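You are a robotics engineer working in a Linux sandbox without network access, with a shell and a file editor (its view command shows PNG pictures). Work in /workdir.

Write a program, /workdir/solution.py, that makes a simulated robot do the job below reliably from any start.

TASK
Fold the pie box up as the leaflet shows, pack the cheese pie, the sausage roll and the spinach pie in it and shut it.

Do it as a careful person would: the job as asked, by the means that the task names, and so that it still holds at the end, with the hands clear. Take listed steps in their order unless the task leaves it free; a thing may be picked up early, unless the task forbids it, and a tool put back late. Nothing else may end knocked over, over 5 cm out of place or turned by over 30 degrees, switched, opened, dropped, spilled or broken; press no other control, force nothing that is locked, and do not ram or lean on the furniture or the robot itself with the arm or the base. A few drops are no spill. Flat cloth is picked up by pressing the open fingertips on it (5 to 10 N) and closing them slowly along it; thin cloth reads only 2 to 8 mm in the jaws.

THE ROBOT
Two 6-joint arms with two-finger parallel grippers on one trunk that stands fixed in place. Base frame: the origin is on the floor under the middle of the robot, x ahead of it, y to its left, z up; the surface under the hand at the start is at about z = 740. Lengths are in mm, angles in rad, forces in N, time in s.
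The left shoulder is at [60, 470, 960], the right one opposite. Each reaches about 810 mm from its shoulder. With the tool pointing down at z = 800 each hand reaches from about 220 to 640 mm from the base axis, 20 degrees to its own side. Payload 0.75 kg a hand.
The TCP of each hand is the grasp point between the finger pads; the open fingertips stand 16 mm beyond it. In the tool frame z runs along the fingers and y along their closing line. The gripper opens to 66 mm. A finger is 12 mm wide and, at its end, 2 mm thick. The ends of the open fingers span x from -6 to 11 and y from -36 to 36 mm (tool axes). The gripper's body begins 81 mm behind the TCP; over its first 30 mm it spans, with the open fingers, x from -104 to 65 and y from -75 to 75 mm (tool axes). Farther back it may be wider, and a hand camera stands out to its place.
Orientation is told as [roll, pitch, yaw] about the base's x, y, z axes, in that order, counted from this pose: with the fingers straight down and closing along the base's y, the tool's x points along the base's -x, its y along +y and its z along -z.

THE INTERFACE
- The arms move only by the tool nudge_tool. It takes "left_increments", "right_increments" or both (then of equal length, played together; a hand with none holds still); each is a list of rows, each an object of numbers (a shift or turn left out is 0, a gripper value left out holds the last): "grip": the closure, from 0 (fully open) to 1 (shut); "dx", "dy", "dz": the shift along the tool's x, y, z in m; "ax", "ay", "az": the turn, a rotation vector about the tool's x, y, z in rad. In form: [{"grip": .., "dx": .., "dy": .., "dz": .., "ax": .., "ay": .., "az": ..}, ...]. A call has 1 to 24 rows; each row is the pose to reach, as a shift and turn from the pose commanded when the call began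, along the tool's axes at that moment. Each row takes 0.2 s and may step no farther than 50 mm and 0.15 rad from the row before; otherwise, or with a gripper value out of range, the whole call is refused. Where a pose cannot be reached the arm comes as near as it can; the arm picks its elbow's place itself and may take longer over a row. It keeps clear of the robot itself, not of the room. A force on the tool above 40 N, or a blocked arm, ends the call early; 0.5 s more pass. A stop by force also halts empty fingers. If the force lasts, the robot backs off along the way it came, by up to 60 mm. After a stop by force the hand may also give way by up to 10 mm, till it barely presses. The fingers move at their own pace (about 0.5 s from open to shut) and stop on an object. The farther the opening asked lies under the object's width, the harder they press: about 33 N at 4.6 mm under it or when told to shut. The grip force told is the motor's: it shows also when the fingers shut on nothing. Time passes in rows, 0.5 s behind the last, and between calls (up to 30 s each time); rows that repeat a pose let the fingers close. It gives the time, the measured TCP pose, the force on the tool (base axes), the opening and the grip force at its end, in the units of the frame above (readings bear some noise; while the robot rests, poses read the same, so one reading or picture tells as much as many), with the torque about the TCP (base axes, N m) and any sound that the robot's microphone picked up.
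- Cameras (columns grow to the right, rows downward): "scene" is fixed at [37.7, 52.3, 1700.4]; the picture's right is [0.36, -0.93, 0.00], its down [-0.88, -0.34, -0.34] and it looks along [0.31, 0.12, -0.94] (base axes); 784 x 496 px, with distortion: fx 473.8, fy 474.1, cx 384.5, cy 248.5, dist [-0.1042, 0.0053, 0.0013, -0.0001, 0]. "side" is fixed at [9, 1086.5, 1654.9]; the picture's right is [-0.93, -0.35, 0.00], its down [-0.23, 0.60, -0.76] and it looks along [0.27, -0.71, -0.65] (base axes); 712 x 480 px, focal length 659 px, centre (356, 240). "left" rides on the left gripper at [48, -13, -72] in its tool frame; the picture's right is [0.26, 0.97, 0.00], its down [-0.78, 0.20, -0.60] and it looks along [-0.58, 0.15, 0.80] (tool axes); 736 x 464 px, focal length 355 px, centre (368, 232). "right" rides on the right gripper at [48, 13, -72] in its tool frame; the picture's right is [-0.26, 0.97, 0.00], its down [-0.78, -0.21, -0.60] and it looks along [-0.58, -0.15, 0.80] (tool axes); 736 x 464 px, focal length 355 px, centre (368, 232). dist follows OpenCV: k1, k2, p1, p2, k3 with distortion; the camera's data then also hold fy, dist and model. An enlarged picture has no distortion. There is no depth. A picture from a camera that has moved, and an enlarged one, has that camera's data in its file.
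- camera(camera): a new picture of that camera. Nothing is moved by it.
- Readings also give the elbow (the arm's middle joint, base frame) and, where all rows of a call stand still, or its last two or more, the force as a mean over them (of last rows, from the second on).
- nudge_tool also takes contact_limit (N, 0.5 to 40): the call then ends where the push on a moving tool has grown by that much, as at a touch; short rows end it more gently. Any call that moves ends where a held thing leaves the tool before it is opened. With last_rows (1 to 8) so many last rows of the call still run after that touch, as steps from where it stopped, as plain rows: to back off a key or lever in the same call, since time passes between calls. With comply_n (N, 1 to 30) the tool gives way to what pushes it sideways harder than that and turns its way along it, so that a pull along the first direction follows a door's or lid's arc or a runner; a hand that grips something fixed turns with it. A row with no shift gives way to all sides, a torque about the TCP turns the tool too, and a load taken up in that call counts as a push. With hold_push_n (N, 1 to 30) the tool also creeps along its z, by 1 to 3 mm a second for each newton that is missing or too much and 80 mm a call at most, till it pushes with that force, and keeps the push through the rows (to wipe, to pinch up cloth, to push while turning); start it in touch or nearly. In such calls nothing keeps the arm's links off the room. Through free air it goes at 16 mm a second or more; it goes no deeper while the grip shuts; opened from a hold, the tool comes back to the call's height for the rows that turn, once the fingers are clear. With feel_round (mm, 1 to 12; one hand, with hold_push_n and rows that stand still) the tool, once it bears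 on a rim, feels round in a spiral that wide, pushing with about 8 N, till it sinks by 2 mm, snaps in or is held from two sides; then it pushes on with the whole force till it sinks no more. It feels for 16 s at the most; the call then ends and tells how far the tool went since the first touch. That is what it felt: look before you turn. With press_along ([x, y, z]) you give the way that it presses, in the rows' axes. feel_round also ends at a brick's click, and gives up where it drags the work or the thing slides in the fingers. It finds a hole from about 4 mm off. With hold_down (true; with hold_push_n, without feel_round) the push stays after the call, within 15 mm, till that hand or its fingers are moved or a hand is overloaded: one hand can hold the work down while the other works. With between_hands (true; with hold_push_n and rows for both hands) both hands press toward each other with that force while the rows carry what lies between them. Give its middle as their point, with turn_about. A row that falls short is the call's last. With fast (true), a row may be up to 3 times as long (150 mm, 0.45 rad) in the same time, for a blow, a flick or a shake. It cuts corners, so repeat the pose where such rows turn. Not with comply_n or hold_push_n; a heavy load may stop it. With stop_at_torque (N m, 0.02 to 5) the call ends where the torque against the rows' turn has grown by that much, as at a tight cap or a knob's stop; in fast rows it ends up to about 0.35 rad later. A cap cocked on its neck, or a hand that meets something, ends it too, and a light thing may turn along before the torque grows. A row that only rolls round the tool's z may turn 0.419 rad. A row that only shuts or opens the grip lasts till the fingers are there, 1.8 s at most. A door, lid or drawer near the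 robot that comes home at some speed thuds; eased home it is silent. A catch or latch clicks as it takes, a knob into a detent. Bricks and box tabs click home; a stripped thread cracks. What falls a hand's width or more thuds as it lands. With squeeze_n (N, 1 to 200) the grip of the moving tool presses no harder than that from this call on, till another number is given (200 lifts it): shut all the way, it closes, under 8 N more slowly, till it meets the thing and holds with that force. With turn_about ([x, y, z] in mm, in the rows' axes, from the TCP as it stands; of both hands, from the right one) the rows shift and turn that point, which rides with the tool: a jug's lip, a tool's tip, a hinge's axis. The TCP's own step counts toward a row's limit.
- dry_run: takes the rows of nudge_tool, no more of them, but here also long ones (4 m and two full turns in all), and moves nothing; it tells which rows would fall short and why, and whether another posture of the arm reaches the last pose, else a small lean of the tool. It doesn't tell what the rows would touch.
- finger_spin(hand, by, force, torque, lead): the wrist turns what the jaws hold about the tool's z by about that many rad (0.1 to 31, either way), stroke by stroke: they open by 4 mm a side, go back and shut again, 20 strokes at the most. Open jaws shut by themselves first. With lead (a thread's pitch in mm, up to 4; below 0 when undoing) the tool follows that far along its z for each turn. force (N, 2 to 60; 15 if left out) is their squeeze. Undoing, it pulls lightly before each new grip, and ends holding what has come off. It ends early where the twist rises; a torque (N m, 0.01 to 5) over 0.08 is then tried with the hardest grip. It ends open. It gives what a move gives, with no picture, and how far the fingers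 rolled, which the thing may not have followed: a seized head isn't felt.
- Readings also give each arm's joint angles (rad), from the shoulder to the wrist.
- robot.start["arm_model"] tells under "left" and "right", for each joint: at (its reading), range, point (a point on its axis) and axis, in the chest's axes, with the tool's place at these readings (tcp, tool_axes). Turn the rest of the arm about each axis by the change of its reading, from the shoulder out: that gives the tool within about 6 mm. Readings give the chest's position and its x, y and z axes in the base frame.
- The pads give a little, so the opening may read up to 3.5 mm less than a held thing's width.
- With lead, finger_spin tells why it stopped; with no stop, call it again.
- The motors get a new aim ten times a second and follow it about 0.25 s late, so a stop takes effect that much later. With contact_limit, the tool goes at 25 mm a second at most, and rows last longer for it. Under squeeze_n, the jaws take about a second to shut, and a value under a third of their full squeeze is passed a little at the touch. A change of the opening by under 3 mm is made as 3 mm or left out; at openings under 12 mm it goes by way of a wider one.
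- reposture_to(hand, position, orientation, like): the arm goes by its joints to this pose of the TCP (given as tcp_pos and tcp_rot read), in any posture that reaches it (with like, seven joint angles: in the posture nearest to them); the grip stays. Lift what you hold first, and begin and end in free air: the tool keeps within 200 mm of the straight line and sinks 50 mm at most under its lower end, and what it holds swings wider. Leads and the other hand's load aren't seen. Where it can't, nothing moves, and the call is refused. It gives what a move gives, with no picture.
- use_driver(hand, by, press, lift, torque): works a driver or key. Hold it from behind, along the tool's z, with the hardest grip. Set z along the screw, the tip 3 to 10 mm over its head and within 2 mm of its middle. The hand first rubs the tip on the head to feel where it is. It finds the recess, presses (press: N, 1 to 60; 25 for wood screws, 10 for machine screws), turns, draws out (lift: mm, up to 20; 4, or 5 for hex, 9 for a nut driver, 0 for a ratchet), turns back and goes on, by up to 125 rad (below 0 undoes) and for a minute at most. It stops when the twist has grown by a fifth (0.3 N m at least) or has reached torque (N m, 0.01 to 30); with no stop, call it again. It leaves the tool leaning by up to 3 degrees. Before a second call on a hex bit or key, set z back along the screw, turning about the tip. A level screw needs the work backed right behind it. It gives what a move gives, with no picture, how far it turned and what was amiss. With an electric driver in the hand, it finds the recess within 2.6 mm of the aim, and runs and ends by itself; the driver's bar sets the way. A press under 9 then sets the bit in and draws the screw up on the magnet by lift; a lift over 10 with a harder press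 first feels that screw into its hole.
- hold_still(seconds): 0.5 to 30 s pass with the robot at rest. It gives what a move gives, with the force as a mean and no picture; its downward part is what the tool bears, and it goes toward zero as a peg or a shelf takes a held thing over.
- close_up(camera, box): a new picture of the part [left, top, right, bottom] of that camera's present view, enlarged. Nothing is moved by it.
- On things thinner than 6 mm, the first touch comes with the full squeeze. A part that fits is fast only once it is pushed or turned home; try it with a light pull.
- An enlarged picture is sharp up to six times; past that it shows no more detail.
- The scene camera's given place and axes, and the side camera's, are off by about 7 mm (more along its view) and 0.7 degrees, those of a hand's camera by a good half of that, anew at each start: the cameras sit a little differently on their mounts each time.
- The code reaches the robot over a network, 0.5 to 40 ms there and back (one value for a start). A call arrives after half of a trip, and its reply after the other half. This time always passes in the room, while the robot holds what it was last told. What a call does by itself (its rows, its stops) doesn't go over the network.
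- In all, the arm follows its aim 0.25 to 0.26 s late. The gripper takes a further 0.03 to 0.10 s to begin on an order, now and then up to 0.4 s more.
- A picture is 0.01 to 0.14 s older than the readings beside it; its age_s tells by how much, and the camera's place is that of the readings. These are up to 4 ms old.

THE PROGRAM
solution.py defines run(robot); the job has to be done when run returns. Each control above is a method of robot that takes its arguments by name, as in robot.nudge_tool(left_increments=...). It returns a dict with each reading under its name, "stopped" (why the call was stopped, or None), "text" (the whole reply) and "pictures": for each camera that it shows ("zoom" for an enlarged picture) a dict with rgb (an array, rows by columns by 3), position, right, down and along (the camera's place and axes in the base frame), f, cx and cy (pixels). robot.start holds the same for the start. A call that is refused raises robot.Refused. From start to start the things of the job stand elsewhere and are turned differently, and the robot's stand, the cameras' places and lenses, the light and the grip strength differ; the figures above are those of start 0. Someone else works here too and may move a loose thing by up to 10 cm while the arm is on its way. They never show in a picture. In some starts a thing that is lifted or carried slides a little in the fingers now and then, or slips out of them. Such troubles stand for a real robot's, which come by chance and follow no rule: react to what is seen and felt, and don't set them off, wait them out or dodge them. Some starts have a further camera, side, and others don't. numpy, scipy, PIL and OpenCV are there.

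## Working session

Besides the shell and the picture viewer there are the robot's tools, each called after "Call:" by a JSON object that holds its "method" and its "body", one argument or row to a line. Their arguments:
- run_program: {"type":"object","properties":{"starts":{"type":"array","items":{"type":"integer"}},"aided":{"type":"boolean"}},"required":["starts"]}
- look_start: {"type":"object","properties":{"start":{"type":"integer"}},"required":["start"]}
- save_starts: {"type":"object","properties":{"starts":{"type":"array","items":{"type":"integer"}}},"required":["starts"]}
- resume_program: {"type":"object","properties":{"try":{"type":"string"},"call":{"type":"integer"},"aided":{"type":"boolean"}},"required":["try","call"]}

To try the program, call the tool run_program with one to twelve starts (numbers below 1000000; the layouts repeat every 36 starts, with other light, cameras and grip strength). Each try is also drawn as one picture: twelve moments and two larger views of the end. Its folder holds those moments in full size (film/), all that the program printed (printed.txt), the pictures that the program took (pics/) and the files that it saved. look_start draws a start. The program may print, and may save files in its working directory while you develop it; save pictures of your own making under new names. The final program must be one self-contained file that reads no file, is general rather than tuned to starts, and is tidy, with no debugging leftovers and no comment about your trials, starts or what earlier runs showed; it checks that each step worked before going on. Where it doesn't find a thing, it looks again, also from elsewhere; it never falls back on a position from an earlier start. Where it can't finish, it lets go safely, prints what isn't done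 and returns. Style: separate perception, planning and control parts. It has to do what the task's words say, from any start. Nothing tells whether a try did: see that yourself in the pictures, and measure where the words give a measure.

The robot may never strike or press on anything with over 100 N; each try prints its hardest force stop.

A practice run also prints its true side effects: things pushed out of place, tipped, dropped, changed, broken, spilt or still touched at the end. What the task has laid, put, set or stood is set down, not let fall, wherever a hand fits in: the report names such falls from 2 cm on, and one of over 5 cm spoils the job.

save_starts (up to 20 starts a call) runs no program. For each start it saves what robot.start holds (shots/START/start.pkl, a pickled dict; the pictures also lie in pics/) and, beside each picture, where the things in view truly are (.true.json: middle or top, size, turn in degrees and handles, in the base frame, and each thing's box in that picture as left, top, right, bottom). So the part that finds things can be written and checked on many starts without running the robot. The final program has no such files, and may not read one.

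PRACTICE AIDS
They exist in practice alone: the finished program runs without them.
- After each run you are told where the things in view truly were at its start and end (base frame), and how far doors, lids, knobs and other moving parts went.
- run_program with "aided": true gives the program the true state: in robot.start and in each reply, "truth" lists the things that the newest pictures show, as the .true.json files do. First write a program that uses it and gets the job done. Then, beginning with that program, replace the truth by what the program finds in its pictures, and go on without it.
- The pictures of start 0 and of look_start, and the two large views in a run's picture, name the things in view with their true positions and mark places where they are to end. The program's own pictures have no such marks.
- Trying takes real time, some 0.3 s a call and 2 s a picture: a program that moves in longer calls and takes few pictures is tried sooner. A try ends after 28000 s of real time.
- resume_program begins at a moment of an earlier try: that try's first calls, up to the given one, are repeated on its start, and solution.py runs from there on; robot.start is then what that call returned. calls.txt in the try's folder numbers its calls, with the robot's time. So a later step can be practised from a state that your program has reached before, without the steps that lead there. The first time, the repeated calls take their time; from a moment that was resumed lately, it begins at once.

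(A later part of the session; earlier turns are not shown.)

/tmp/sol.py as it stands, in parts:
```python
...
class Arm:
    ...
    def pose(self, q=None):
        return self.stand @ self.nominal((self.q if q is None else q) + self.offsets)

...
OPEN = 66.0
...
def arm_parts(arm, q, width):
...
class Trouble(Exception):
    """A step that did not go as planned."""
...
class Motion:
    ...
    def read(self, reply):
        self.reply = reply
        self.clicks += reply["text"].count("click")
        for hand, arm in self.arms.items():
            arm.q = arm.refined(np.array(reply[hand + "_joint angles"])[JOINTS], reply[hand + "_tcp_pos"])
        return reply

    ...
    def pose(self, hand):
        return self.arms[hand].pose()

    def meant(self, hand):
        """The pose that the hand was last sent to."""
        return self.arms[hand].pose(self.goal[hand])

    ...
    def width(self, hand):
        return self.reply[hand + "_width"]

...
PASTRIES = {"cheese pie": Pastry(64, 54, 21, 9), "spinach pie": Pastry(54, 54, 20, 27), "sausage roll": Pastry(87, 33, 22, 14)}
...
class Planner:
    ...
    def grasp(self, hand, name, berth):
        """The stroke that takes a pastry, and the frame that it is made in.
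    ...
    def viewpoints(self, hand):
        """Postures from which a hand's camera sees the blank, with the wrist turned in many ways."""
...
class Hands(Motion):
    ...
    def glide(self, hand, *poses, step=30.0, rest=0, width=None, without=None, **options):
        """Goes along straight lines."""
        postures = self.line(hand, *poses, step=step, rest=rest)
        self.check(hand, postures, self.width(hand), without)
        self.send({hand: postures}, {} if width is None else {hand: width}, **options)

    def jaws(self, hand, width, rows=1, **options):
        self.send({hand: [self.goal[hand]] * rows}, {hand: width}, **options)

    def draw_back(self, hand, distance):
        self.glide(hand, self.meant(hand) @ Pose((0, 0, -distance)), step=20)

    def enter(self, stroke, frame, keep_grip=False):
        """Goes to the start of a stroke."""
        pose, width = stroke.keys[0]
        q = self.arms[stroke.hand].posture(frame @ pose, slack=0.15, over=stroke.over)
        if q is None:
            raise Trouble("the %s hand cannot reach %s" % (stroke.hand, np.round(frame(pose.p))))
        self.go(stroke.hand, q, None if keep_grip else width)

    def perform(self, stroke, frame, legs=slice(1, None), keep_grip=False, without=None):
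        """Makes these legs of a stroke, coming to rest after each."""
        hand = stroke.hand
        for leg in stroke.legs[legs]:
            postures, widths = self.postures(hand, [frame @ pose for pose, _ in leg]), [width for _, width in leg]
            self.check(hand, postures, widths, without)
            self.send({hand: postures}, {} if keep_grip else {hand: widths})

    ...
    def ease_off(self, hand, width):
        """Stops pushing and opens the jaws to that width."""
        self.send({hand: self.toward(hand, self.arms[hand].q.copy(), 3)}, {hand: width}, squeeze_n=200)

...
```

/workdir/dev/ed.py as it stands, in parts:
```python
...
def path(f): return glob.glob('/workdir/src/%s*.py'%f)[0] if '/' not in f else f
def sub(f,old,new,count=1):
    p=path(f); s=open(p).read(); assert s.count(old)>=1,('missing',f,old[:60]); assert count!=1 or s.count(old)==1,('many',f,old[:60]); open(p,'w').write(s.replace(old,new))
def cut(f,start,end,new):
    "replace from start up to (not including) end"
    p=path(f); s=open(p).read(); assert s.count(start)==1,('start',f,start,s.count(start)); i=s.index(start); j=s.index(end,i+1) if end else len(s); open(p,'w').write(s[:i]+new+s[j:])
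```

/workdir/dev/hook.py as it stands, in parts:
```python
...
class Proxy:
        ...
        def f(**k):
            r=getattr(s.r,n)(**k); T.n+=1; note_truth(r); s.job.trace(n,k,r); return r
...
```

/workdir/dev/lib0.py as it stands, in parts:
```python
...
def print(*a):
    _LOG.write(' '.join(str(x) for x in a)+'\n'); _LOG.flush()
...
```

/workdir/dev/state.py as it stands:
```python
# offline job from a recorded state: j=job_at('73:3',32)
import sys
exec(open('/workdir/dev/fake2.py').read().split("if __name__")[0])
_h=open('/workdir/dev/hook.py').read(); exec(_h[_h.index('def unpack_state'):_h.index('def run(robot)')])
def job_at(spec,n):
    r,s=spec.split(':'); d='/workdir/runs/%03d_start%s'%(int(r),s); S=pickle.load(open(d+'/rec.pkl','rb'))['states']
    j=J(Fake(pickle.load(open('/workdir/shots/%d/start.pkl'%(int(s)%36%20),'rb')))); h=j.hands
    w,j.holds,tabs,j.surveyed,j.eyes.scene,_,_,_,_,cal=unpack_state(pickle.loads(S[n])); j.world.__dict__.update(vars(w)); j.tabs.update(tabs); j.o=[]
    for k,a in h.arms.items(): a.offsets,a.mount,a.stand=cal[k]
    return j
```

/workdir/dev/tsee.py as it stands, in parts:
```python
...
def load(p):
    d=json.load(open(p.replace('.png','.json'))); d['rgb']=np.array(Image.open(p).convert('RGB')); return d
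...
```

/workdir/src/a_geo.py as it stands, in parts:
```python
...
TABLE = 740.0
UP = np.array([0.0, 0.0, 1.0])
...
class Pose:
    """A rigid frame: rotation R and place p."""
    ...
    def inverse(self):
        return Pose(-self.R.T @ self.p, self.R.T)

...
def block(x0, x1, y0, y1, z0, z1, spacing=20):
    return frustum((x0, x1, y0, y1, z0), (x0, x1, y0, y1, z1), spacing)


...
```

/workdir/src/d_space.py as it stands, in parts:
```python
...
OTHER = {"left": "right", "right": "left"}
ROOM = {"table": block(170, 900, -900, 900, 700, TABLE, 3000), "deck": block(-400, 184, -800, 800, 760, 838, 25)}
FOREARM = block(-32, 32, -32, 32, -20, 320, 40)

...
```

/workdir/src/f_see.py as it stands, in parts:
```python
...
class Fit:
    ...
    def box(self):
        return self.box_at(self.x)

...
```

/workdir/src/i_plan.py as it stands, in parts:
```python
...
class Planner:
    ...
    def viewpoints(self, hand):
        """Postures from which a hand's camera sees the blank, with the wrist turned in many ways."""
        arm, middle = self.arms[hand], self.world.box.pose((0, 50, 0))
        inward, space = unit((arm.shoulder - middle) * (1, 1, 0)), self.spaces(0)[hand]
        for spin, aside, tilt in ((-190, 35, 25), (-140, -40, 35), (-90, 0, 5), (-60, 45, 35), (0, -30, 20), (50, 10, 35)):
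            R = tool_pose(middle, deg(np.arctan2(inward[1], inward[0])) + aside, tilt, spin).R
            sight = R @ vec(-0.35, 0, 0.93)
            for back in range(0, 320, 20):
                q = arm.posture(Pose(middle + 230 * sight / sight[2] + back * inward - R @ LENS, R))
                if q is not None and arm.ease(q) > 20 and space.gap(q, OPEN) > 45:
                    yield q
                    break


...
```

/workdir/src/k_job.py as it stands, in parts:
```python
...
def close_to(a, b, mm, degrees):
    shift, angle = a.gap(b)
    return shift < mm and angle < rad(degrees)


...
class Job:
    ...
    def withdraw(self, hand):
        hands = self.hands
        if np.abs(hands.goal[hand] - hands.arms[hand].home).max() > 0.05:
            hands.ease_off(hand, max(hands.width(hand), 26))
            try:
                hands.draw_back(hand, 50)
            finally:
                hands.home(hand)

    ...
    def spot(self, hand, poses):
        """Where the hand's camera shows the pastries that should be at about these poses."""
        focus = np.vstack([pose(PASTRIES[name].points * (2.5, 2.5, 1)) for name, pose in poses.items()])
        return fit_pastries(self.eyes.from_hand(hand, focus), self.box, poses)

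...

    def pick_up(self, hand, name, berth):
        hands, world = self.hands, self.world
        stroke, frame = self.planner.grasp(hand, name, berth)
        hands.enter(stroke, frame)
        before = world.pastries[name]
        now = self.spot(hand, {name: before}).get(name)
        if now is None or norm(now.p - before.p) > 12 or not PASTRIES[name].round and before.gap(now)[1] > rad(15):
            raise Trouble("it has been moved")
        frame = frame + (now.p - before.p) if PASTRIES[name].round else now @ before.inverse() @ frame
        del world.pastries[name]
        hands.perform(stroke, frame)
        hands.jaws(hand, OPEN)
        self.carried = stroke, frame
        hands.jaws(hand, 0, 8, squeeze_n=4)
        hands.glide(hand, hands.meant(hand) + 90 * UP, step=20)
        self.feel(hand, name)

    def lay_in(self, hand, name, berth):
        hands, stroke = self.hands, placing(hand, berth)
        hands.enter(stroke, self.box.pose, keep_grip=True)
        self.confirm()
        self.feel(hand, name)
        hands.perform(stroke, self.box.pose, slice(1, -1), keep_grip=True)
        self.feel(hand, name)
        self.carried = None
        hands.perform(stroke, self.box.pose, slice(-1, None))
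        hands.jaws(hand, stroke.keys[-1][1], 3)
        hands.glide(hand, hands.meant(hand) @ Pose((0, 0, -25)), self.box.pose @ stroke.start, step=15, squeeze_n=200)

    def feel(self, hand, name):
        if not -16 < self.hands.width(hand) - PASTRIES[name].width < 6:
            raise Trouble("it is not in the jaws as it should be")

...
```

```bash
cd /workdir && cat dev/hook.py; sed -n '/^BERTHS/,$p' src/h_moves.py
```

```text
# ---------------------------------------------------------------- dev hook
import pickle, time, os, traceback
np.set_printoptions(precision=1, suppress=True, linewidth=200)
_LOG=open('log.txt','w')
def log(*a):
    _LOG.write(' '.join(str(x) for x in a)+'\n'); _LOG.flush()
TN={'front wall':'front','back wall':'back','lid':'lid','tuck flap':'tuck'}
for _s in('left','right'): TN.update({_s+' front ear':_s+' front ear',_s+' back ear':_s+' back ear',_s+' outer wall':_s+' outer',_s+' wall top':_s+' top',_s+' inner wall':_s+' inner',_s+' lid wing':_s+' wing'})
SH={n:{'front':'FW','back':'BW','lid':'LID','tuck':'TK'}.get(n) or ''.join(w[0] for w in n.split()).upper() for n in PANELS}
class T: box=None; ang={}; mid={}; pies={}; n=0; looks=[]; pics=[]; mute=set(); cpu=0
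def fv(v): return '[%s]'%' '.join('%.0f'%x for x in v)
def note_truth(r):
    pts={}
    for t in r.get('truth') or []:
        n=t['name']
        if n=='pie box': T.box=on_table(*t['centre'][:2],rad(t['yaw'])); T.tilt=t['tilt']; pts['floor']=t['centre']
        elif n[8:] in TN and n.startswith('pie box'): T.ang[TN[n[8:]]]=t['now']; pts[TN[n[8:]]]=t['centre']
        elif n in PASTRIES or n=='pastry tray': T.pies[n]=t
    if 'floor' in pts and T.tilt>1:
        F=own_frames(T.ang); k=[n for n in pts if n in('floor','front','back','lid','tuck','left outer','right outer','left wing','right wing')]
        mid=lambda n:(PANELS[n].corners.min(0)+PANELS[n].corners.max(0))/2
        A=np.array([F[n](mid(n)) for n in k]); B=np.array([pts[n] for n in k],float)
        if len(k)>3:
            R=Rotation.align_vectors(B-B.mean(0),A-A.mean(0))[0].as_matrix(); T.box=Pose(np.array(pts['floor'])-R@UP,R)
def tbox(): return Box(T.box,T.ang)
def st(b,thr=3.5):
    tl=deg(np.arccos(min(1,b.pose.R[2,2])))
    return 'box(%.0f,%.0f,%.0f)%s '%(*b.pose.p[:2],deg(b.yaw),' z%.0f tilt%.0f'%(b.pose.p[2]-TABLE,tl) if tl>1 else '')+' '.join('%s=%.0f'%(SH[n],a) for n,a in b.angles.items() if abs(a)>thr and not(n in T.mute and abs(a-90)<4))
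def pies():
    return ' '.join('%s%s/%d/%d'%(k[:2],fv(T.box.inverse()(t['centre'])),(t['yaw']-deg(Box(T.box).yaw)+90)%180-90,t['tilt']) for k,t in T.pies.items() if k in PASTRIES and norm(T.box.inverse()(t['centre']))<130)
class Proxy:
    def __init__(s,r): s.r=r; s.start=r.start; s.Refused=r.Refused; note_truth(r.start)
    def __getattr__(s,n):
        def f(**k):
            r=getattr(s.r,n)(**k); T.n+=1; note_truth(r); s.job.trace(n,k,r); return r
        return f
_View=View.__init__
def _view(s,picture,pose,focus,slack,far):
    _View(s,picture,pose,focus,slack,far); s.meta=dict(far=far,n=T.n,p=pose.p,R=pose.R,focus=np.array(focus),slack=slack,f=picture['f'],cx=picture['cx'],cy=picture['cy']); T.pics.append(s.meta)
View.__init__=_view
_eb=Eyes.box
def _s(s,*a): T.fit=_eb(s,*a); return T.fit
Eyes.box=_s
raw=lambda b:(b.pose.p,b.pose.R,dict(b.angles))
class Dev(Job):
    TRIES=2
    def __init__(s,robot):
        p=Proxy(robot); p.job=s; s.trace=lambda *a:None; super().__init__(p); del s.trace; s.last=''
    def trace(s,n,k,r):
        if n not in('nudge_tool','reposture_to','hold_still'): return
        snd=[l[:110] for l in r['text'].split('\n') if any(x in l for x in('sound','heard','out of reach'))]
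        now=st(tbox()) if T.box else ''
        if T.box and T.ang.get('back',0)<10 and 'pastry tray' in T.pies: t=T.pies['pastry tray']; now+=' tray%s/%d'%(fv(t['centre']),t['yaw'])
        pk=getattr(s,'step','').startswith('pack') and T.pies.get(s.step[9:]) if 'right_increments' in k else None
        if pk:
            a=s.hands.arms['right']; tp=a.pose(np.array(r['right_joint angles'])[JOINTS]); log('    #%d pk w%.0f F%s in tool %s z%.0f yaw%.0f tilt%.0f'%(T.n,r['right_width'],fv(r['right_contact_force']),fv(tp.inverse()(pk['centre'])),pk['centre'][2]-TABLE,pk['yaw'],pk['tilt']),fv(T.box.inverse()(tp(TIP))),pies())
        if now!=s.last or snd or r['stopped']:
            o=[]
            for h in HANDS:
                if h+'_increments' in k:
                    a=s.hands.arms[h]; q=np.array(r[h+'_joint angles'])[JOINTS]; B=T.box or s.box.pose
                    o.append('%s%s w%.0f F%s'%(h[0],fv(B.inverse()(a.pose(q)(TIP))),r[h+'_width'],fv(B.R.T@r[h+'_contact_force'])))
            log('    #%d t%.0f'%(T.n,r['time_s']),*o,now,(r['stopped'] or '')[:90],*snd); s.last=now
    def perceive(s,guesses,pose_doubt,doubts,pivot):
        box=guesses[0]; T.pics=[]; t=time.process_time(); err=None
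        if TRUTH:
            fit=s.eyes.box(guesses,pose_doubt,doubts,pivot); b=fit.box; ag='ag%.2f/%d'%(fit.agreement,fit.matched)
        else:
            ag=''
            try: b=super().perceive(guesses,pose_doubt,doubts,pivot); ag="ag%.2f/%d"%(T.fit.agreement,T.fit.matched)
            except Trouble as e: b=box; err=e
        if T.box:
            tb=tbox(); d=tb.pose.inverse()@b.pose; e=['%s%+.0f'%(SH[n],b.angles[n]-a) for n,a in tb.angles.items() if abs(b.angles[n]-a)>4]
            log('  look #%d v%d %s %.1fs d%s r%s'%(T.n,len(T.pics),ag,time.process_time()-t,fv(d.p),fv(deg(turn_vector(d.R)))),*e,'LOST' if err else '')
        else: log('  look #%d'%T.n,st(b),'LOST' if err else '')
        T.looks.append(dict(pics=list(T.pics),prior=raw(box),pose_doubt=pose_doubt,doubts=doubts,pivot=pivot,truth=raw(tbox()) if T.box else None,step=s.step,got=raw(b),pies=dict(T.pies),arms={h:(a.pose().p,a.pose().R,s.hands.width(h)) for h,a in s.hands.arms.items()},holds=list(s.holds),q={h:a.q.copy() for h,a in s.hands.arms.items()}))
        if err: raise err
        return tbox() if TRUTH else b
    def spot(s,hand,poses):
        r=super().spot(hand,poses); o=[]
        for name in poses:
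            t=T.pies.get(name); p=r.get(name)
            if t and p:
                inb=in_box(s.box.pose.inverse()@p); A,B=(s.box.pose,T.box) if inb else (Pose(),Pose())
                o.append('%s %s %+.0f'%(name[:2],fv((A.inverse()(p.p)-B.inverse()(t['centre']))[:2]),0 if name[1]=='p' else (deg(Box(p).yaw)-t['yaw']+90)%180-90))
            else: o.append(name[:2]+' unseen')
        log('  spot #%d'%T.n,*o); return r
    def inspect_packing(s,hand,name,place):
        super().inspect_packing(hand,name,place); log('  packed',pies() if T.box else '')
    def attempt(s,name,step,creases):
        s.step=name; log('== %s  #%d t%.0f cpu%.0f'%(name,T.n,s.hands.reply['time_s'],time.process_time()),st(tbox()) if T.box else '',pies() if T.box else '')
        if STOP and name.startswith(STOP): raise StopIteration
        def g():
            try: step()
            except Exception as e: log('!! %s: %s'%(name,e),'<'.join(f.name for f in traceback.extract_tb(e.__traceback__)[:0:-1])); raise
        super().attempt(name,g,creases)
        T.mute|={n for n in PANELS if any(n.startswith(x) and 'wing' not in n for x in s.locked)}
        if name.startswith('find'):
            for h,a in s.hands.arms.items(): log('  cal',h,deg(a.offsets),a.mount.p,a.stand(a.shoulder)-a.shoulder)
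            if T.box and s.box: d=T.box.inverse()@s.box.pose; log('  blank err',d.p,deg(turn_vector(d.R)),'leaflet',s.world.leaflet.p,'tray',s.world.tray and s.world.tray.p,list(s.world.pastries))
        s.states=getattr(s,'states',{}); h=s.hands
        s.states[T.n]=pickle.dumps(pack_state((s.world,s.holds,dict(s.tabs),s.surveyed,s.eyes.scene,h.aim,h.goal,h.way,h.sure,{k:(a.offsets,a.mount,a.stand) for k,a in h.arms.items()})))
        pickle.dump(dict(looks=T.looks,states=s.states),open('rec.pkl','wb'))
def pack_state(x):
    if isinstance(x,dict): return {k:pack_state(v) for k,v in x.items()}
    if isinstance(x,(tuple,list)): return type(x)(pack_state(v) for v in x)
    if isinstance(x,(Pose,Box,World,Hold)): return {'__c':type(x).__name__,**pack_state(vars(x))}
    return x
def unpack_state(x):
    if isinstance(x,dict):
        d={k:unpack_state(v) for k,v in x.items() if k!='__c'}
        if '__c' not in x: return d
        o=object.__new__(globals()[x['__c']]); o.__dict__.update(d); return o
    return type(x)(unpack_state(v) for v in x) if isinstance(x,(tuple,list)) else x
def run(robot):
    j=Dev(robot)
    if STATE:
        h=j.hands; w,j.holds,tabs,j.surveyed,j.eyes.scene,h.aim,h.goal,h.way,h.sure,cal=unpack_state(pickle.loads(STATE[1])); j.world.__dict__.update(vars(w)); T.n=STATE[0]; j.tabs.update(tabs if isinstance(tabs,dict) else dict.fromkeys(tabs,2))
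        for k,a in h.arms.items(): a.offsets,a.mount,a.stand=cal[k]
        T.ang=dict(j.angles); j.eyes.table(); j.step='resume'
    try: j.run()
    except StopIteration: pass
    log('END t%.0f cpu%.0f'%(j.hands.reply['time_s'],time.process_time()),st(tbox()) if T.box else '',pies() if T.box else '')
BERTHS = {"cheese pie": (-37, -14), "sausage roll": (27, 37), "spinach pie": (38, -18)}


def leaning(height, lean, sideways):
    """The tool with its fingertips over the origin, closing along x, its top leaning toward -y and toward +x."""
    R = turn((0, rad(sideways), 0)) @ tool_pose(vec(0, 0, 0), -90, lean, -90).R
    return Pose(height * UP - R @ TIP, R)


def picking(hand, height, lean, sideways):
    """Comes down on a pastry, in a frame at its middle whose x lies along the closing line."""
    return Stroke(hand, lambda z: (leaning(height + 0.25 * abs(sideways) + z, lean, sideways), OPEN), [60, 20, 0], stride=12)


def placing(hand, berth):
    """Lowers a pastry from over the box's middle to its berth. The last key lets go of it."""
    aside = vec(-0.2 * berth.place[0], -6 - berth.place[1], 0)

    def make(share, above, loose):
        tool = leaning(15 + 0.15 * abs(berth.sideways) + above, berth.lean, berth.sideways)
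        return Pose(berth.place + share * aside, berth.turned) @ tool, berth.kind.width + 4 * loose

    return Stroke(hand, make, [(1, 85, 0), (0.1, 22, 0), (0, 0, 0), (0, 0, 1)], stride=12)


def upright_lid(angles):
    """The frame in which the lid stands as it would on an upright back wall."""
    return own_frames(angles)["lid"] @ own_frames({"back": 90})["lid"].inverse()


def lid_grip(angles):
    return pinching("right", beside("right", frame=upright_lid(angles))(66, 58.5, 103, 0, 66, 180, 0)[0], 85, 40)


def wing_folding(side, angles):
    """One finger sweeps the wing round to the front while the other stays behind the lid.

    A light touch follows, in case the wing has sprung back too far.
    """
    path = [(85, -22, 65, 56), (44, -14, 54, 56), (34, 25, 54, 56), (10, 42, 54, 58), (-15, 41, 54, 56),
            (-32, 30, 54, 40), (-37, 20, 54, 23), (-15, 40, 54, 56), (10, 38, 54, 56), (-9, 36, 54, 56),
            (3, 36, 54, 56), (60, 42, 70, 58)]
    keys = [(83 + out, 58.5 - ahead, 65 + up, 0, 62, 180, width) for out, ahead, up, width in path]
    return Stroke(side, beside(side, 1, upright_lid(angles)), keys)


def tuck_folding(angles):
    """Folds the tuck flap only so far that it stays springy enough to hold the lid shut."""
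    path = [(-22, 75, 56), (-14, 38, 56), (20, 40, 56), (42, 18, 58), (45, -5, 58), (40, -22, 52), (45, -5, 58),
            (48, 20, 60), (45, 65, 60)]
    keys = [(30, 58.5 - ahead, 179 + up, 0, 15, 0, width) for ahead, up, width in path]
    return Stroke("left", beside("left", -1, upright_lid(angles)), keys)


def tuck_grip(hand, angles):
    grasp = across_card(-25, 272.5, -90, -1) if hand == "left" else across_card(25, 272.5, -110, 1)
    return pinching(hand, own_frames(angles)["tuck"] @ grasp, 60, 40)


def shutting(angles):
    """The jaws straddle the lid's edge, one finger on the lid and one on the tuck flap, and steer the flap inside."""
    hinge, upright = own_frames(angles)["lid"]((-10, 122.7, 1)), beside("left")(0, 0, 0, 0, 0, 180, 0)[0].R

    def along(angle):
        return vec(0, -np.sin(rad(angle)), np.cos(rad(angle)))

    def on_lid(lid):
        return hinge + 78.8 * along(lid) + along(lid - 90)

    def on_tuck(lid, tuck):
        return hinge + 113.8 * along(lid) + 29 * along(lid + tuck) + along(lid + tuck - 90)

    def make(u, v, z, pitch, width):
        R = turn((rad(pitch), 0, 0)) @ upright
        return Pose(vec(u, v, z) - R @ TIP, R), width

    def key(point, pitch, width, finger):
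        return (*make(*point, pitch, width)[0](fingertip(finger * width / 2)), pitch, width)

    def on_both(lid, tuck):
        span = on_lid(lid) - on_tuck(lid, tuck)
        return key(on_lid(lid), deg(np.arctan2(span[2], span[1])), norm(span), -1)

    now = angles["lid"]
    last = (71, 14, 52), (76, 5, 62), (84, -4, 62), (93, -8, 62)
    if now > 60:
        keys = [key(on_lid(min(now, 80)) + 30 * UP, 0, 62, -1)]
    else:
        first = on_tuck(now, angles["tuck"])
        keys = [key(point, -5, 60, 1) for point in (first + 30 * UP, first)]
        keys += [key(on_tuck(lid, tuck), -5, 60, 1) for lid, tuck in ((10, 78), (25, 85)) if lid > now]
        keys += [key(on_tuck(max(42, now), 92), -5, 56, 1)]
        keys += [on_both(max(lid, now), tuck) for lid, tuck in ((42, 92), (48, 105), (55, 113), (62, 113), (70, 111))]
    keys += [key(on_lid(lid), pitch, width, -1) for lid, pitch, width in last if lid > min(now, 80)]
    return Stroke("left", make, keys, stride=6)
```

```bash
cd /workdir && ls runs/076_start48/pics | grep png | awk -F_ '$1>=412 && $1<=440' | tr '\n' ' '; grep -n "" runs/076_start48/calls.txt | sed -n 418,426p | cut -c1-140; python3 - <<'E'
import cv2,glob
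fs=[f for f in sorted(glob.glob('/workdir/runs/076_start48/pics/*.png')) if 418<=int(f.split('/')[-1][:3])<=423]
print(fs,[cv2.imread(f).shape for f in fs])
E
```

```text
425_zoom.png 426_zoom.png 427_zoom.png 433_zoom.png 434_zoom.png 440_zoom.png 418:418 714.5 s close_up
419:419 718.4 s nudge_tool
420:420 718.4 s close_up
421:421 720.8 s nudge_tool
422:422 720.8 s close_up
423:423 722.2 s nudge_tool
424:424 723.1 s nudge_tool
425:425 723.9 s nudge_tool
426:426 730.8 s nudge_tool
[] []
```

```bash
cd /workdir && cat dev/showlook.py | head -40; ls runs/076_start48/pics | grep png | awk -F_ '$1>=440 && $1<=480' | tr '\n' ' '; cat runs/076_start48/pics/440_zoom.json | head -c 700; grep -n close_up runs/076_start48/calls.txt | awk -F: '$1>=385 && $1<=440' | cut -d: -f2 | tr '\n' ';'
```

```text
import sys
exec(open('/workdir/dev/looks.py').read())
spec,n=sys.argv[1],int(sys.argv[2])
L=[L for L in looks(spec) if L['n']==n][0]
P,V=views(L); ims=[]
for p,v in zip(P,V):
    im=p['rgb'][...,::-1].copy()
    for key,col in (('got',(0,0,255)),('truth',(0,255,0))):
        if key=='truth' and len(sys.argv)<4: continue
        if not L[key]: continue
        e=Edges(unraw(L[key]),v)
        for px,o in zip(v.project(e.points),e.outer): cv2.circle(im,tuple(np.int32(px)),1,col if o else (255,0,0),-1)
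    ims.append(cv2.resize(im,None,fx=700/im.shape[1],fy=700/im.shape[1],interpolation=cv2.INTER_AREA))
H=max(i.shape[0] for i in ims); ims=[np.vstack([i,np.zeros((H-i.shape[0],700,3),np.uint8)]) for i in ims]
while len(ims)%2 and len(ims)>1: ims.append(ims[0]*0)
cv2.imwrite('/tmp/look.png',np.vstack([np.hstack(ims[i:i+2]) for i in range(0,len(ims),2)]))
440_zoom.png 441_zoom.png 445_zoom.png 446_zoom.png 448_zoom.png 455_zoom.png 456_zoom.png 464_zoom.png 465_zoom.png 466_zoom.png 468_zoom.png 470_zoom.png 479_zoom.png 480_zoom.png {"position": [254.7, 133.0, 1786.8], "right": [-0.715, -0.6991, 0.0], "down": [-0.6859, 0.7015, -0.1934], "along": [0.1352, -0.1383, -0.9811], "f": 1396.6, "cx": 464.4, "cy": 103.0, "age_s": 0.122}387 673.1 s close_up;388 673.2 s close_up;393 682.2 s close_up;394 682.3 s close_up;398 689.8 s close_up;399 690.0 s close_up;401 693.4 s close_up;408 704.6 s close_up;409 704.6 s close_up;416 714.2 s close_up;417 714.2 s close_up;418 714.5 s close_up;420 718.4 s close_up;422 720.8 s close_up;431 736.6 s close_up;432 736.9 s close_up;434 739.6 s close_up;
```

```bash
cd /workdir && python3 - <<'E'
import cv2,numpy as np
a=cv2.imread('runs/076_start48/pics/468_zoom.png'); b=cv2.imread('runs/076_start48/pics/470_zoom.png')
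print(a.shape,b.shape)
f=lambda i:cv2.resize(i,(760,480),interpolation=cv2.INTER_AREA)
cv2.imwrite('/tmp/v.png',np.hstack([f(a),f(b)]))
E
```

```text
(501, 784, 3) (464, 736, 3)
```

View /tmp/v.png

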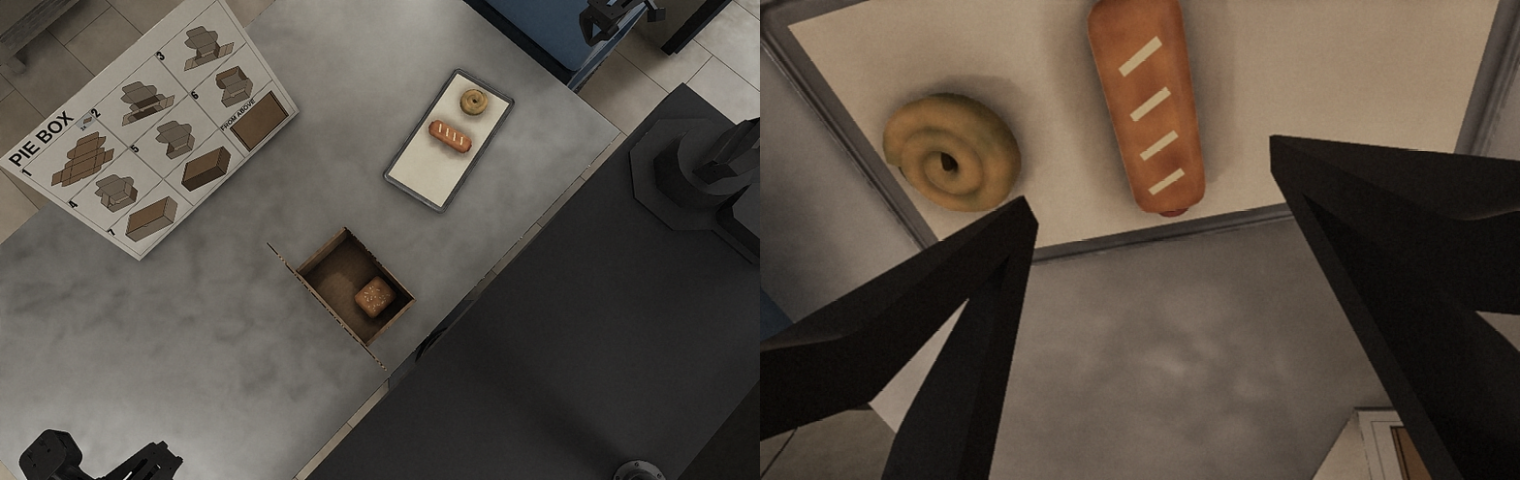

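```bash
cd /workdir && sed -n 1,60p src/h_moves.py; cat > /tmp/t43.py <<'E'
exec(open('/workdir/dev/state.py').read())
j=job_at('76:43',13)
a=j.hands.arms['left']; print('shoulder',a.shoulder, j.box.pose.p)
for q in j.planner.viewpoints('left'):
    p=a.pose(q); parts=arm_parts(a,q,66)
    print(np.round(q,2),'tcp',np.round(p.p),'z',np.round(p.R[:,2],2),{k:(np.round(v.points.min(0)).tolist(),np.round(v.points.max(0)).tolist()) for k,v in parts.items() if k in('housing','wrist')})
E
python3 /tmp/t43.py; grep -n "" runs/076_start43/calls.txt | head -12
```

```text
class Stroke:
    """A path for one hand in the frame of the box. make turns a key into a tool pose and an opening of the jaws.

    The first leg holds only the start; each further leg leads on to the next key in short steps.
    """

    def __init__(self, hand, make, keys, over=False, stride=10.0):
        self.hand, self.over = hand, over
        keys = np.array(keys, float).reshape(len(keys), -1)
        self.legs = [[make(*keys[0])]]
        for a, b in zip(keys, keys[1:]):
            (start, was), (end, width) = make(*a), make(*b)
            shift, angle = start.gap(end)
            count = 1 + int(max(shift / stride, angle / 0.09, abs(width - was) / 12))
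            self.legs.append([make(*(a + (b - a) * (i + 1) / count)) for i in range(count)])
        self.keys = [leg[-1] for leg in self.legs]
        self.start, self.end = self.keys[0][0], self.keys[-1][0]


def fingertip(y):
    return TIP + vec(0, y, 0)


def own_frames(angles):
    return Box(Pose(), angles).frames()


def beside(side, finger=-1, frame=Pose()):
    """Makes poses from keys (u, v, z, lean, tilt, heading, opening) told for the right side; mirrored for the left.

    The point is that of one fingertip, or with finger 0 the middle between them.
    """
    s = SIDES[side]

    def make(u, v, z, lean, tilt, heading, width):
        if s < 0:
            lean, heading = 180 - lean, 180 - heading
        tip = fingertip(finger * s * width / 2)
        return frame @ tool_pose(vec(s * u, v, z), lean, tilt, lean - 90 - heading, tip), width

    return make


def pinching(hand, grasp, back, width):
    """Brings the open jaws along their own line to a grasp."""
    return Stroke(hand, lambda distance: (grasp @ Pose((0, 0, -distance)), width), [back, 0], stride=15)


def across_card(u, v, pointing, up):
    """A grasp of the flat blank by its faces, the fingers pointing to that azimuth and the tool's y up or down."""
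    z, y = vec(np.cos(rad(pointing)), np.sin(rad(pointing)), 0), up * UP
    R = np.stack([np.cross(y, z), y, z], 1)
    return Pose(vec(u, v, 1) - R @ TIP, R)


WALLS = {"back": 1, "front": -1}
EAR_LENGTH = 54.5

shoulder [ 60.2 470.  960. ] [282.9 261.9 740. ]
[ 0.2 -0.   2.3  0.8  0.8  2.1] tcp [344. 308. 893.] z [ 0.1 -0.6 -0.8] {'housing': ([224.0, 357.0, 915.0], [325.0, 454.0, 1009.0]), 'wrist': ([284.0, 330.0, 951.0], [381.0, 466.0, 1094.0])}
[ 0.6 -0.3  2.5  0.3  0.7  0.7] tcp [262. 273. 902.] z [ 0.1 -0.3 -0.9] {'housing': ([269.0, 292.0, 981.0], [370.0, 375.0, 1044.0]), 'wrist': ([200.0, 268.0, 987.0], [291.0, 381.0, 1114.0])}
[ 1.9 -0.7  2.7 -0.7  1.1  2.4] tcp [113. 299. 932.] z [ 0.5 -0.3 -0.8] {'housing': ([69.0, 312.0, 1012.0], [171.0, 388.0, 1108.0]), 'wrist': ([-20.0, 294.0, 990.0], [92.0, 401.0, 1133.0])}
1:1 3.0 s nudge_tool
2:2 3.0 s close_up
3:3 4.3 s close_up
4:4 5.3 s reposture_to
5:5 10.3 s nudge_tool
6:6 10.3 s close_up
7:7 14.9 s nudge_tool
8:8 15.0 s close_up
9:9 17.2 s nudge_tool
10:10 18.3 s nudge_tool
11:11 19.1 s nudge_tool
12:12 19.8 s reposture_to
```

View /workdir/runs/076_start43/film.png

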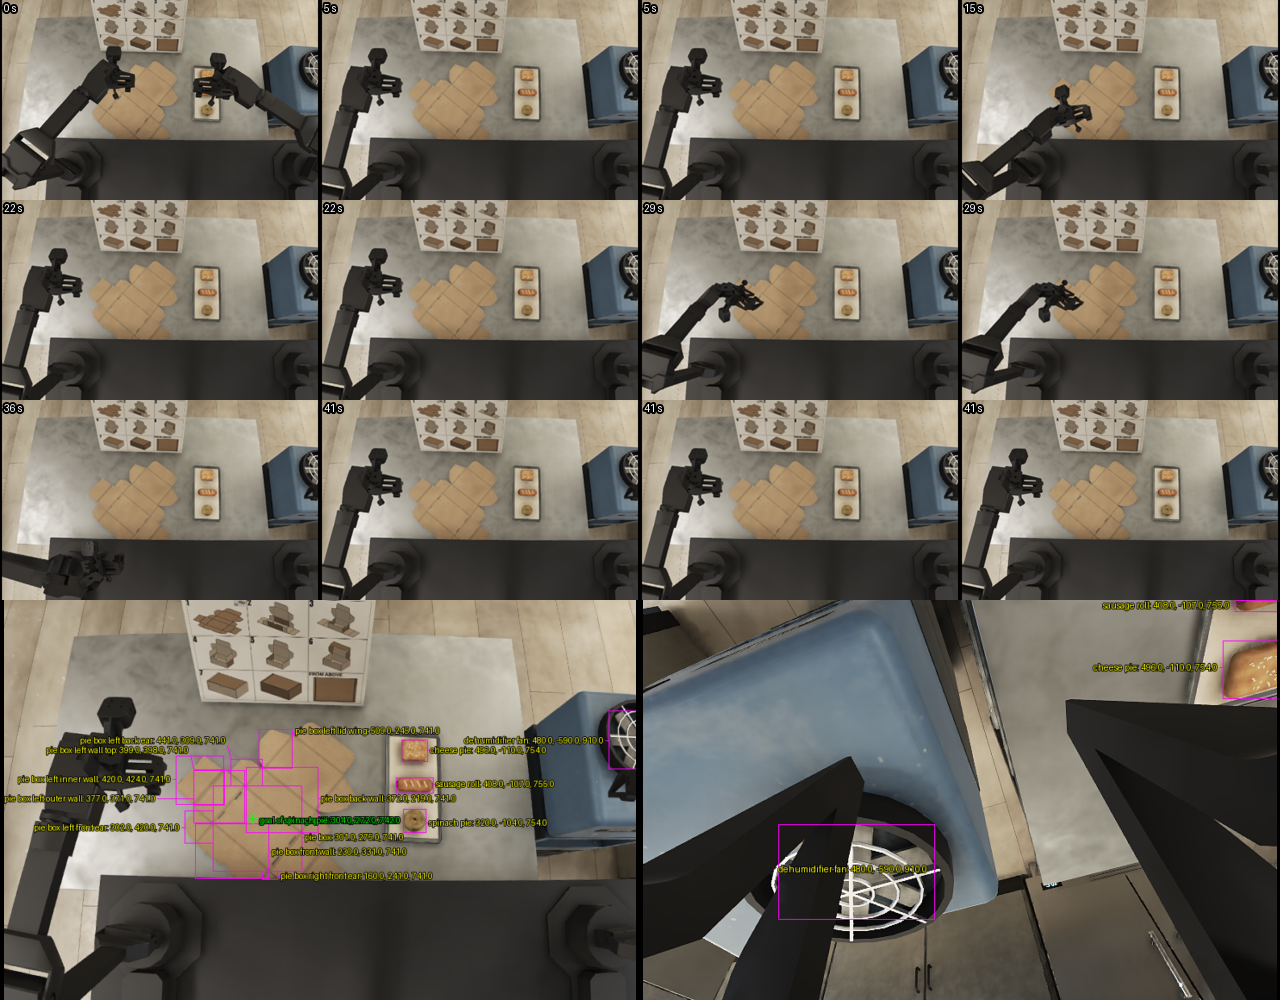

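```bash
cd /workdir && cat dev/ed.py; sed -n 1,200p dev/fake2.py | cut -c1-220 | head -70; head -20 src/a_geo.py
```

```text
# tiny editor: from ed import *; sub(file, old, new)
import glob
def path(f): return glob.glob('/workdir/src/%s*.py'%f)[0] if '/' not in f else f
def sub(f,old,new,count=1):
    p=path(f); s=open(p).read(); assert s.count(old)>=1,('missing',f,old[:60]); assert count!=1 or s.count(old)==1,('many',f,old[:60]); open(p,'w').write(s.replace(old,new))
def cut(f,start,end,new):
    "replace from start up to (not including) end"
    p=path(f); s=open(p).read(); assert s.count(start)==1,('start',f,start,s.count(start)); i=s.index(start); j=s.index(end,i+1) if end else len(s); open(p,'w').write(s[:i]+new+s[j:])
# kinematic stand-in, beliefs taken as true: python3 dev/fake2.py 0 1 2 ...
import sys,os,pickle,json,glob,time,subprocess
subprocess.run(['/workdir/mk','final','out=/tmp/sol.py']); exec(open('/tmp/sol.py').read())
np.set_printoptions(precision=1,suppress=True)
class Fake:
    class Refused(Exception): pass
    def __init__(s,st):
        s.st=st; s.A={h:Arm(h,st) for h in HANDS}; s.q={h:s.A[h].home.copy() for h in HANDS}; s.w={h:66 for h in HANDS}; s.t=0; s.F={h:np.zeros(3) for h in HANDS}; s.obj=0
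        [setattr(a,'comfort',lambda q,a=a:a.limits.T) for a in s.A.values()]; s.cmd={h:s.A[h].nominal(s.q[h]-s.A[h].lag(s.q[h],0)) for h in HANDS}; s.start={**st,**s.rep()}; s.start['pictures']=st['pictures']
    def rep(s,text=''):
        r={'time_s':s.t,'stopped':None,'text':text+' click'*(s.w['left']<1 and s.w['right']<1)}
        for h in HANDS: r.update({h+'_joint angles':np.insert(s.q[h],2,0).tolist(),h+'_tcp_pos':s.A[h].nominal(s.q[h]).p,h+'_width':s.w[h],h+'_contact_force':s.F[h],h+'_finger_force':0})
        return r
    def to(s,h,P):
        q=s.A[h].solve(P,s.q[h],slack=.02)
        if q is None: return h+' hand out of reach'
        q=q+s.A[h].lag(q,0); s.cmd[h]=P
        A=s.A[h]; tip=min((vec(2,y*s.w[h]/2,16) for y in(-1,1)),key=lambda t:A.nominal(q)(t)[2]); p=A.nominal(q)(tip); s.F[h]=np.zeros(3)
        if p[2]<TABLE+1:
            an=A.nominal(s.q[h])(tip); an[2]=TABLE+1; C=np.stack([A.nominal(A.loaded(q,e,tip))(tip)-p for e in np.eye(3)],1)
            for _ in range(60):
                F=np.linalg.solve(C,an-p)
                if norm(F[:2])<=1.3*F[2]: break
                an[:2]-=0.7*unit(F[:2])
            q=A.loaded(q,F,tip); s.F[h]=F
        s.q[h]=q; return ''
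    def nudge_tool(s,hold_push_n=None,**k):
        t=''
        for h in HANDS:
            c=s.cmd[h]
            for r in k.get(h+'_increments',[]):
                t+=s.to(h,c@Pose([1000*r[x] for x in('dx','dy','dz')],turn([r[x] for x in('ax','ay','az')]))); s.w[h]=66*(1-r['grip']) if 'grip' in r else s.w[h]
            if hold_push_n and h+'_increments' in k:
                P=s.A[h].nominal(s.q[h]); z=min(P((2,y*s.w[h]/2,16))[2] for y in(-1,1))
                if z<TABLE+22: s.to(h,s.cmd[h]+vec(0,0,TABLE+2-z))
        s.t+=0.5+0.2*len(k.get('left_increments') or k['right_increments']); return s.rep(t)
    def reposture_to(s,hand,position,orientation,like=None): s.t+=.7; s.q[hand]=np.array(like)[JOINTS]; return s.rep(s.to(hand,Pose(position,Rotation.from_euler('xyz',orientation).as_matrix()@FINGERS_DOWN)))
    def hold_still(s,seconds): s.t+=seconds; return s.rep()
import traceback
Eyes.table=lambda s:None
class J(Job):
    TRIES=2
    def survey(s):
        w=s.world; w.box,w.tray,w.leaflet,pies=s.lay; w.pastries=dict(pies); reach=np.vstack(outlines(s.box)); w.near_edge=reach[:,0].min()
        w.leaflet=w.leaflet@Pose((max(0,w.leaflet.inverse()(reach)[:,0].max()+4),0,0)); s.surveyed=True; s.o=[]; w.table_end=on_table(0,TRAY.placed(w.tray).points[:,1].min(),0)
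        for h in HANDS:
            n=len(list(s.planner.viewpoints(h)))
            if n<5: s.o.append('views %s %d'%(h,n))
    def perceive(s,g,*a): box=g[0]; return box.but({'back':79}) if box.angles['back']==84 else box
    def find_pastry(s,n): return s.box.pose.inverse()@s.world.pastries[n]
    def spot(s,h,poses): return poses
    def feel(s,*a): pass
    def find_food(s,v): pass
    def turn_to(s,hand,point,azimuth,elevation):
        if s.planner.viewpoint(hand,s.box.pose(point),deg(s.box.yaw)+azimuth,elevation) is None: s.o.append('no views %s'%(point,))
        super().turn_to(hand,point,azimuth,elevation)
    def attempt(s,name,step,creases):
        t=time.time()
        def g():
            try: step()
            except Exception as e: s.o.append('\n   !! %s: %s %s\n  '%(name,e,'<'.join(f.name for f in traceback.extract_tb(e.__traceback__)[:0:-1]))); raise
        b=s.box; super().attempt(name,g,creases)
        if b is None or not close_to(b.pose,s.box.pose,3,1): f=s.holds.get('left') or s.holds.get('right'); p=f.flat if f else s.box.pose; s.o.append('%s(%d,%d,%d)'%(''.join(w[0] for w in name.split() if w!='the'),*p.p[:
        if time.time()-t>6: s.o.append('[%.0fs]'%(time.time()-t))
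def synth(n):
    r=np.random.default_rng(n); U=r.uniform
    while True:
        b=Box(on_table(U(295,402),U(230,325) if n%2 else U(15,230),rad(U(-130,-55)))); x,y=b.pose.p[:2]
        t=on_table(U(350,515),y-U(330,440),U(-3.14,3.14)); l=on_table(x+U(280,345),y+U(-70,70),rad(U(-3,3)))
        g=Solids({'t':TRAY.placed(t)}).gaps(Solids({k:v.placed(b.pose) for k,v in bulk({}).items()})).min()
from collections import Counter
from copy import copy
from functools import lru_cache, partial
from itertools import product

import cv2
import numpy as np
from scipy.ndimage import map_coordinates
from scipy.optimize import least_squares
from scipy.sparse.csgraph import dijkstra
from scipy.spatial.transform import Rotation

rad, deg = np.radians, np.degrees

TABLE = 740.0
UP = np.array([0.0, 0.0, 1.0])
HANDS = ("left", "right")
FINGERS_DOWN = np.diag([-1.0, 1.0, -1.0])
```

```bash
cd /workdir && cat > /tmp/e.py <<'E'
import sys; sys.path.insert(0,'/workdir/dev')
from ed import *
sub('d_','''ROOM = {"table": block(170, 900, -900, 900, 700, TABLE, 3000), "deck": block(-400, 184, -800, 800, 760, 838, 25)}
''','''ROOM = {"table": block(170, 900, -900, 900, 700, TABLE, 3000), "deck": block(-400, 184, -800, 800, 760, 838, 25),
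        "left arm's stand": block(-40, 130, 385, 555, 838, 1040, 200),
        "right arm's stand": block(-40, 130, -555, -385, 838, 1040, 200)}
''')
sub('i_','''            for back in range(0, 320, 20):
''','''            for back in sorted(range(-160, 320, 20), key=abs):
''')
sub('k_','''            hands.ease_off(hand, max(hands.width(hand), 26))
            try:
                hands.draw_back(hand, 50)
''','''            try:
                hands.ease_off(hand, max(hands.width(hand), 26))
                hands.draw_back(hand, 50)
''')
cut('k_','    def pick_up(self','    def lay_in(','''    def pick_up(self, hand, name, berth):
        hands = self.hands
        stroke, frame = self.planner.grasp(hand, name, berth)
        hands.enter(stroke, frame)
        for leg in (1, 2):
            frame = self.aim_anew(hand, name) @ frame
            hands.glide(hand, frame @ stroke.keys[leg - 1][0])
            hands.perform(stroke, frame, slice(leg, leg + 1), without=name)
        del self.world.pastries[name]
        hands.jaws(hand, OPEN)
        self.carried = stroke, frame
        hands.jaws(hand, 0, 8, squeeze_n=4)
        hands.glide(hand, hands.meant(hand) + 90 * UP, step=20)
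        self.feel(hand, name)

    def aim_anew(self, hand, name):
        """Looks at the pastry under the hand, and gives the small move that takes it to where it is seen."""
        before = self.world.pastries[name]
        now = self.spot(hand, {name: before}).get(name)
        if now is not None and PASTRIES[name].round:
            now = Pose(now.p, before.R)
        if now is None or not close_to(now, before, 12, 15):
            raise Trouble("it has been moved")
        self.world.pastries[name] = now
        return now @ before.inverse()

''')
E
python3 /tmp/e.py; python3 /tmp/t43.py | cut -c1-100; sed -n '/^def block/,/^class Solids/p' src/a_geo.py; time ./fk 0 3 7 9 101 103 105 107 109 111 2>&1 | cut -c1-330
```

```text
shoulder [ 60.2 470.  960. ] [282.9 261.9 740. ]
[ 1.  -0.3  2.5 -0.5  0.7 -0.2] tcp [256. 278. 908.] z [ 0.4 -0.1 -0.9] {'housing': ([176.0, 165.0, 
[ 0.2 -0.   2.3  0.8  0.8  2.1] tcp [344. 308. 893.] z [ 0.1 -0.6 -0.8] {'housing': ([224.0, 357.0, 
[ 1.2  0.1  2.2 -0.8  0.8 -1.8] tcp [289. 182. 887.] z [ 0.6  0.  -0.8] {'housing': ([114.0, 172.0, 
[ 0.6 -0.3  2.5  0.3  0.7  0.7] tcp [262. 273. 902.] z [ 0.1 -0.3 -0.9] {'housing': ([269.0, 292.0, 
[ 1.3 -0.4  2.5 -0.7  0.7  2. ] tcp [201. 218. 932.] z [ 0.5 -0.3 -0.8] {'housing': ([158.0, 231.0, 
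def block(x0, x1, y0, y1, z0, z1, spacing=20):
    return frustum((x0, x1, y0, y1, z0), (x0, x1, y0, y1, z1), spacing)


class Solids:
0 y276 ty41 views right 4 t739 cpu20
7 y275 ty-32 views right 4 t740 cpu15
101 y307 ty127 views right 4 [14s] [12s] [9s] 
   !! pack the cheese pie: the cheese pie is out of reach grasp<pick_up<pack
   
   !! pack the cheese pie: the cheese pie is out of reach grasp<pick_up<pack
   t476 cpu52
105 y324 ty56 views right 4 [10s] [18s] t747 cpu49
109 y310 ty28 views right 4 t744 cpu15
3 y175 ty-5 views right 4 t756 cpu18
9 y315 ty97 views right 4 [23s] [6s] t744 cpu52
103 y276 ty-44 views right 4 t737 cpu18
107 y275 ty48 views right 4 [7s] t729 cpu22
111 y246 ty-16 views right 4 t707 cpu11
real	2m30.301s
user	4m28.988s
sys	0m0.189s
```

```bash
cd /workdir && cat > /tmp/t.py <<'E'
import json,glob,numpy as np
for s in range(20):
    t=json.load(open(glob.glob('/workdir/shots/%d/pics/*scene.true.json'%s)[0]))
    t=t if isinstance(t,list) else t.get('things',t)
    d={x['name']:x for x in t}
    b=d['pie box']; tr=d['pastry tray']
    print(s,'box',b['centre'][:2],round(b['yaw']),'tray',tr['centre'][:2],round(tr['yaw']),[(n[:2],round(float(np.hypot(d[n]['centre'][0]-60,d[n]['centre'][1]+470)))) for n in('cheese pie','sausage roll','spinach pie') if n in d])
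E
python3 /tmp/t.py; sed -n '/^def synth/,$p' dev/fake2.py | cut -c1-250; cat > /tmp/t2.py <<'E'
exec(open('/workdir/dev/state.py').read())
j=job_at('76:43',13)
a=j.hands.arms['right']
for q in j.planner.viewpoints('right'): print(np.round(q,2),np.round(a.pose(q).p))
E
python3 /tmp/t2.py
```

```text
0 box [322.0, 276.0] -76 tray [388.0, -57.0] -78 [('ch', 462), ('sa', 527), ('sp', 598)]
1 box [371.0, 172.0] -96 tray [455.0, -255.0] 54 [('ch', 494), ('sa', 450), ('sp', 419)]
2 box [310.0, 160.0] -111 tray [382.0, -193.0] -175 [('ch', 481), ('sa', 425), ('sp', 381)]
3 box [343.0, 175.0] -70 tray [381.0, -159.0] -163 [('ch', 494), ('sa', 447), ('sp', 414)]
4 box [361.0, 217.0] -76 tray [408.0, -161.0] -85 [('ch', 398), ('sa', 465), ('sp', 538)]
5 box [319.0, 163.0] -57 tray [363.0, -197.0] -124 [('ch', 396), ('sa', 408), ('sp', 437)]
6 box [361.0, 111.0] -65 tray [455.0, -234.0] 106 [('ch', 545), ('sa', 460), ('sp', 375)]
def synth(n):
    r=np.random.default_rng(n); U=r.uniform
    while True:
        b=Box(on_table(U(295,402),U(230,325) if n%2 else U(15,230),rad(U(-130,-55)))); x,y=b.pose.p[:2]
        t=on_table(U(350,515),y-U(330,440),U(-3.14,3.14)); l=on_table(x+U(280,345),y+U(-70,70),rad(U(-3,3)))
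        g=Solids({'t':TRAY.placed(t)}).gaps(Solids({k:v.placed(b.pose) for k,v in bulk({}).items()})).min()
        if (g>0 or n%3==0 and (np.abs(t.inverse()(b.pose(RIM))[:,:2])-TRAY_SIZE/2).max(1).min()>-45) and TRAY.placed(t).points[:,0].min()>x-150 and TRAY.placed(t).points[:,0].max()<l.p[0]-10: break
    return b,t,l,{k:t@Pose((0,d,0)) for k,d in (('cheese pie',-88),('sausage roll',0),('spinach pie',88))}
def layout(n):
    if n>=100: return synth(n)
    t=json.load(open(glob.glob('/workdir/shots/%d/pics/*scene.true.json'%n)[0])); t=t if isinstance(t,list) else t.get('things',t); o={x['name']:x for x in t}
    P=lambda k:on_table(*o[k]['centre'][:2],rad(o[k]['yaw'])); tr=json.load(open('/workdir/dev/trays.json'))[n]; lf=json.load(open('/workdir/dev/leaflets.json'))[n]
    return Box(P('pie box')),on_table(*tr[:2],rad(tr[2])),on_table(*lf[:2],rad(lf[2])),{k:P(k) for k in PASTRIES}
print_=print
if __name__=='__main__':
  for n in map(int,sys.argv[1:]):
    print=lambda *a:None
    j=J(Fake(pickle.load(open('/workdir/shots/%d/start.pkl'%(n%20),'rb')))); j.lay=layout(n); t=time.time(); j.run()
    if os.environ.get('R'):
        for a in ({'lid':0,'tuck':64,'left wing':80},{'lid':48,'tuck':64},{'lid':75,'tuck':98}): j.world.box=Box(j.box.pose+vec(-20,0,0),{**j.angles,**a}); j.run()
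    print_(n,'y%.0f ty%.0f'%(j.lay[0].pose.p[1],TRAY.placed(j.lay[1]).points[:,1].max()),*(j.o if os.environ.get('V') else [x for x in j.o if '!!' in x or '[' in x or 'views' in x]),'t%.0f cpu%.0f'%(j.hands.reply['time_s'],time.time()-t),flush=True)
[1.1 0.8 0.8 0.3 1.2 0.6] [289. 114. 908.]
[1.  0.9 0.8 0.6 1.1 2.5] [337. 106. 887.]
[ 1.3  0.9  0.7 -0.2  1.3 -1. ] [290. 121. 902.]
[ 1.   0.4  1.6  0.4  0.6 -1.4] [336.  11. 932.]Traceback (most recent call last):
  File "/tmp/t.py", line 6, in <module>
    b=d['pie box']; tr=d['pastry tray']
                       ~^^^^^^^^^^^^^^^
KeyError: 'pastry tray'
```

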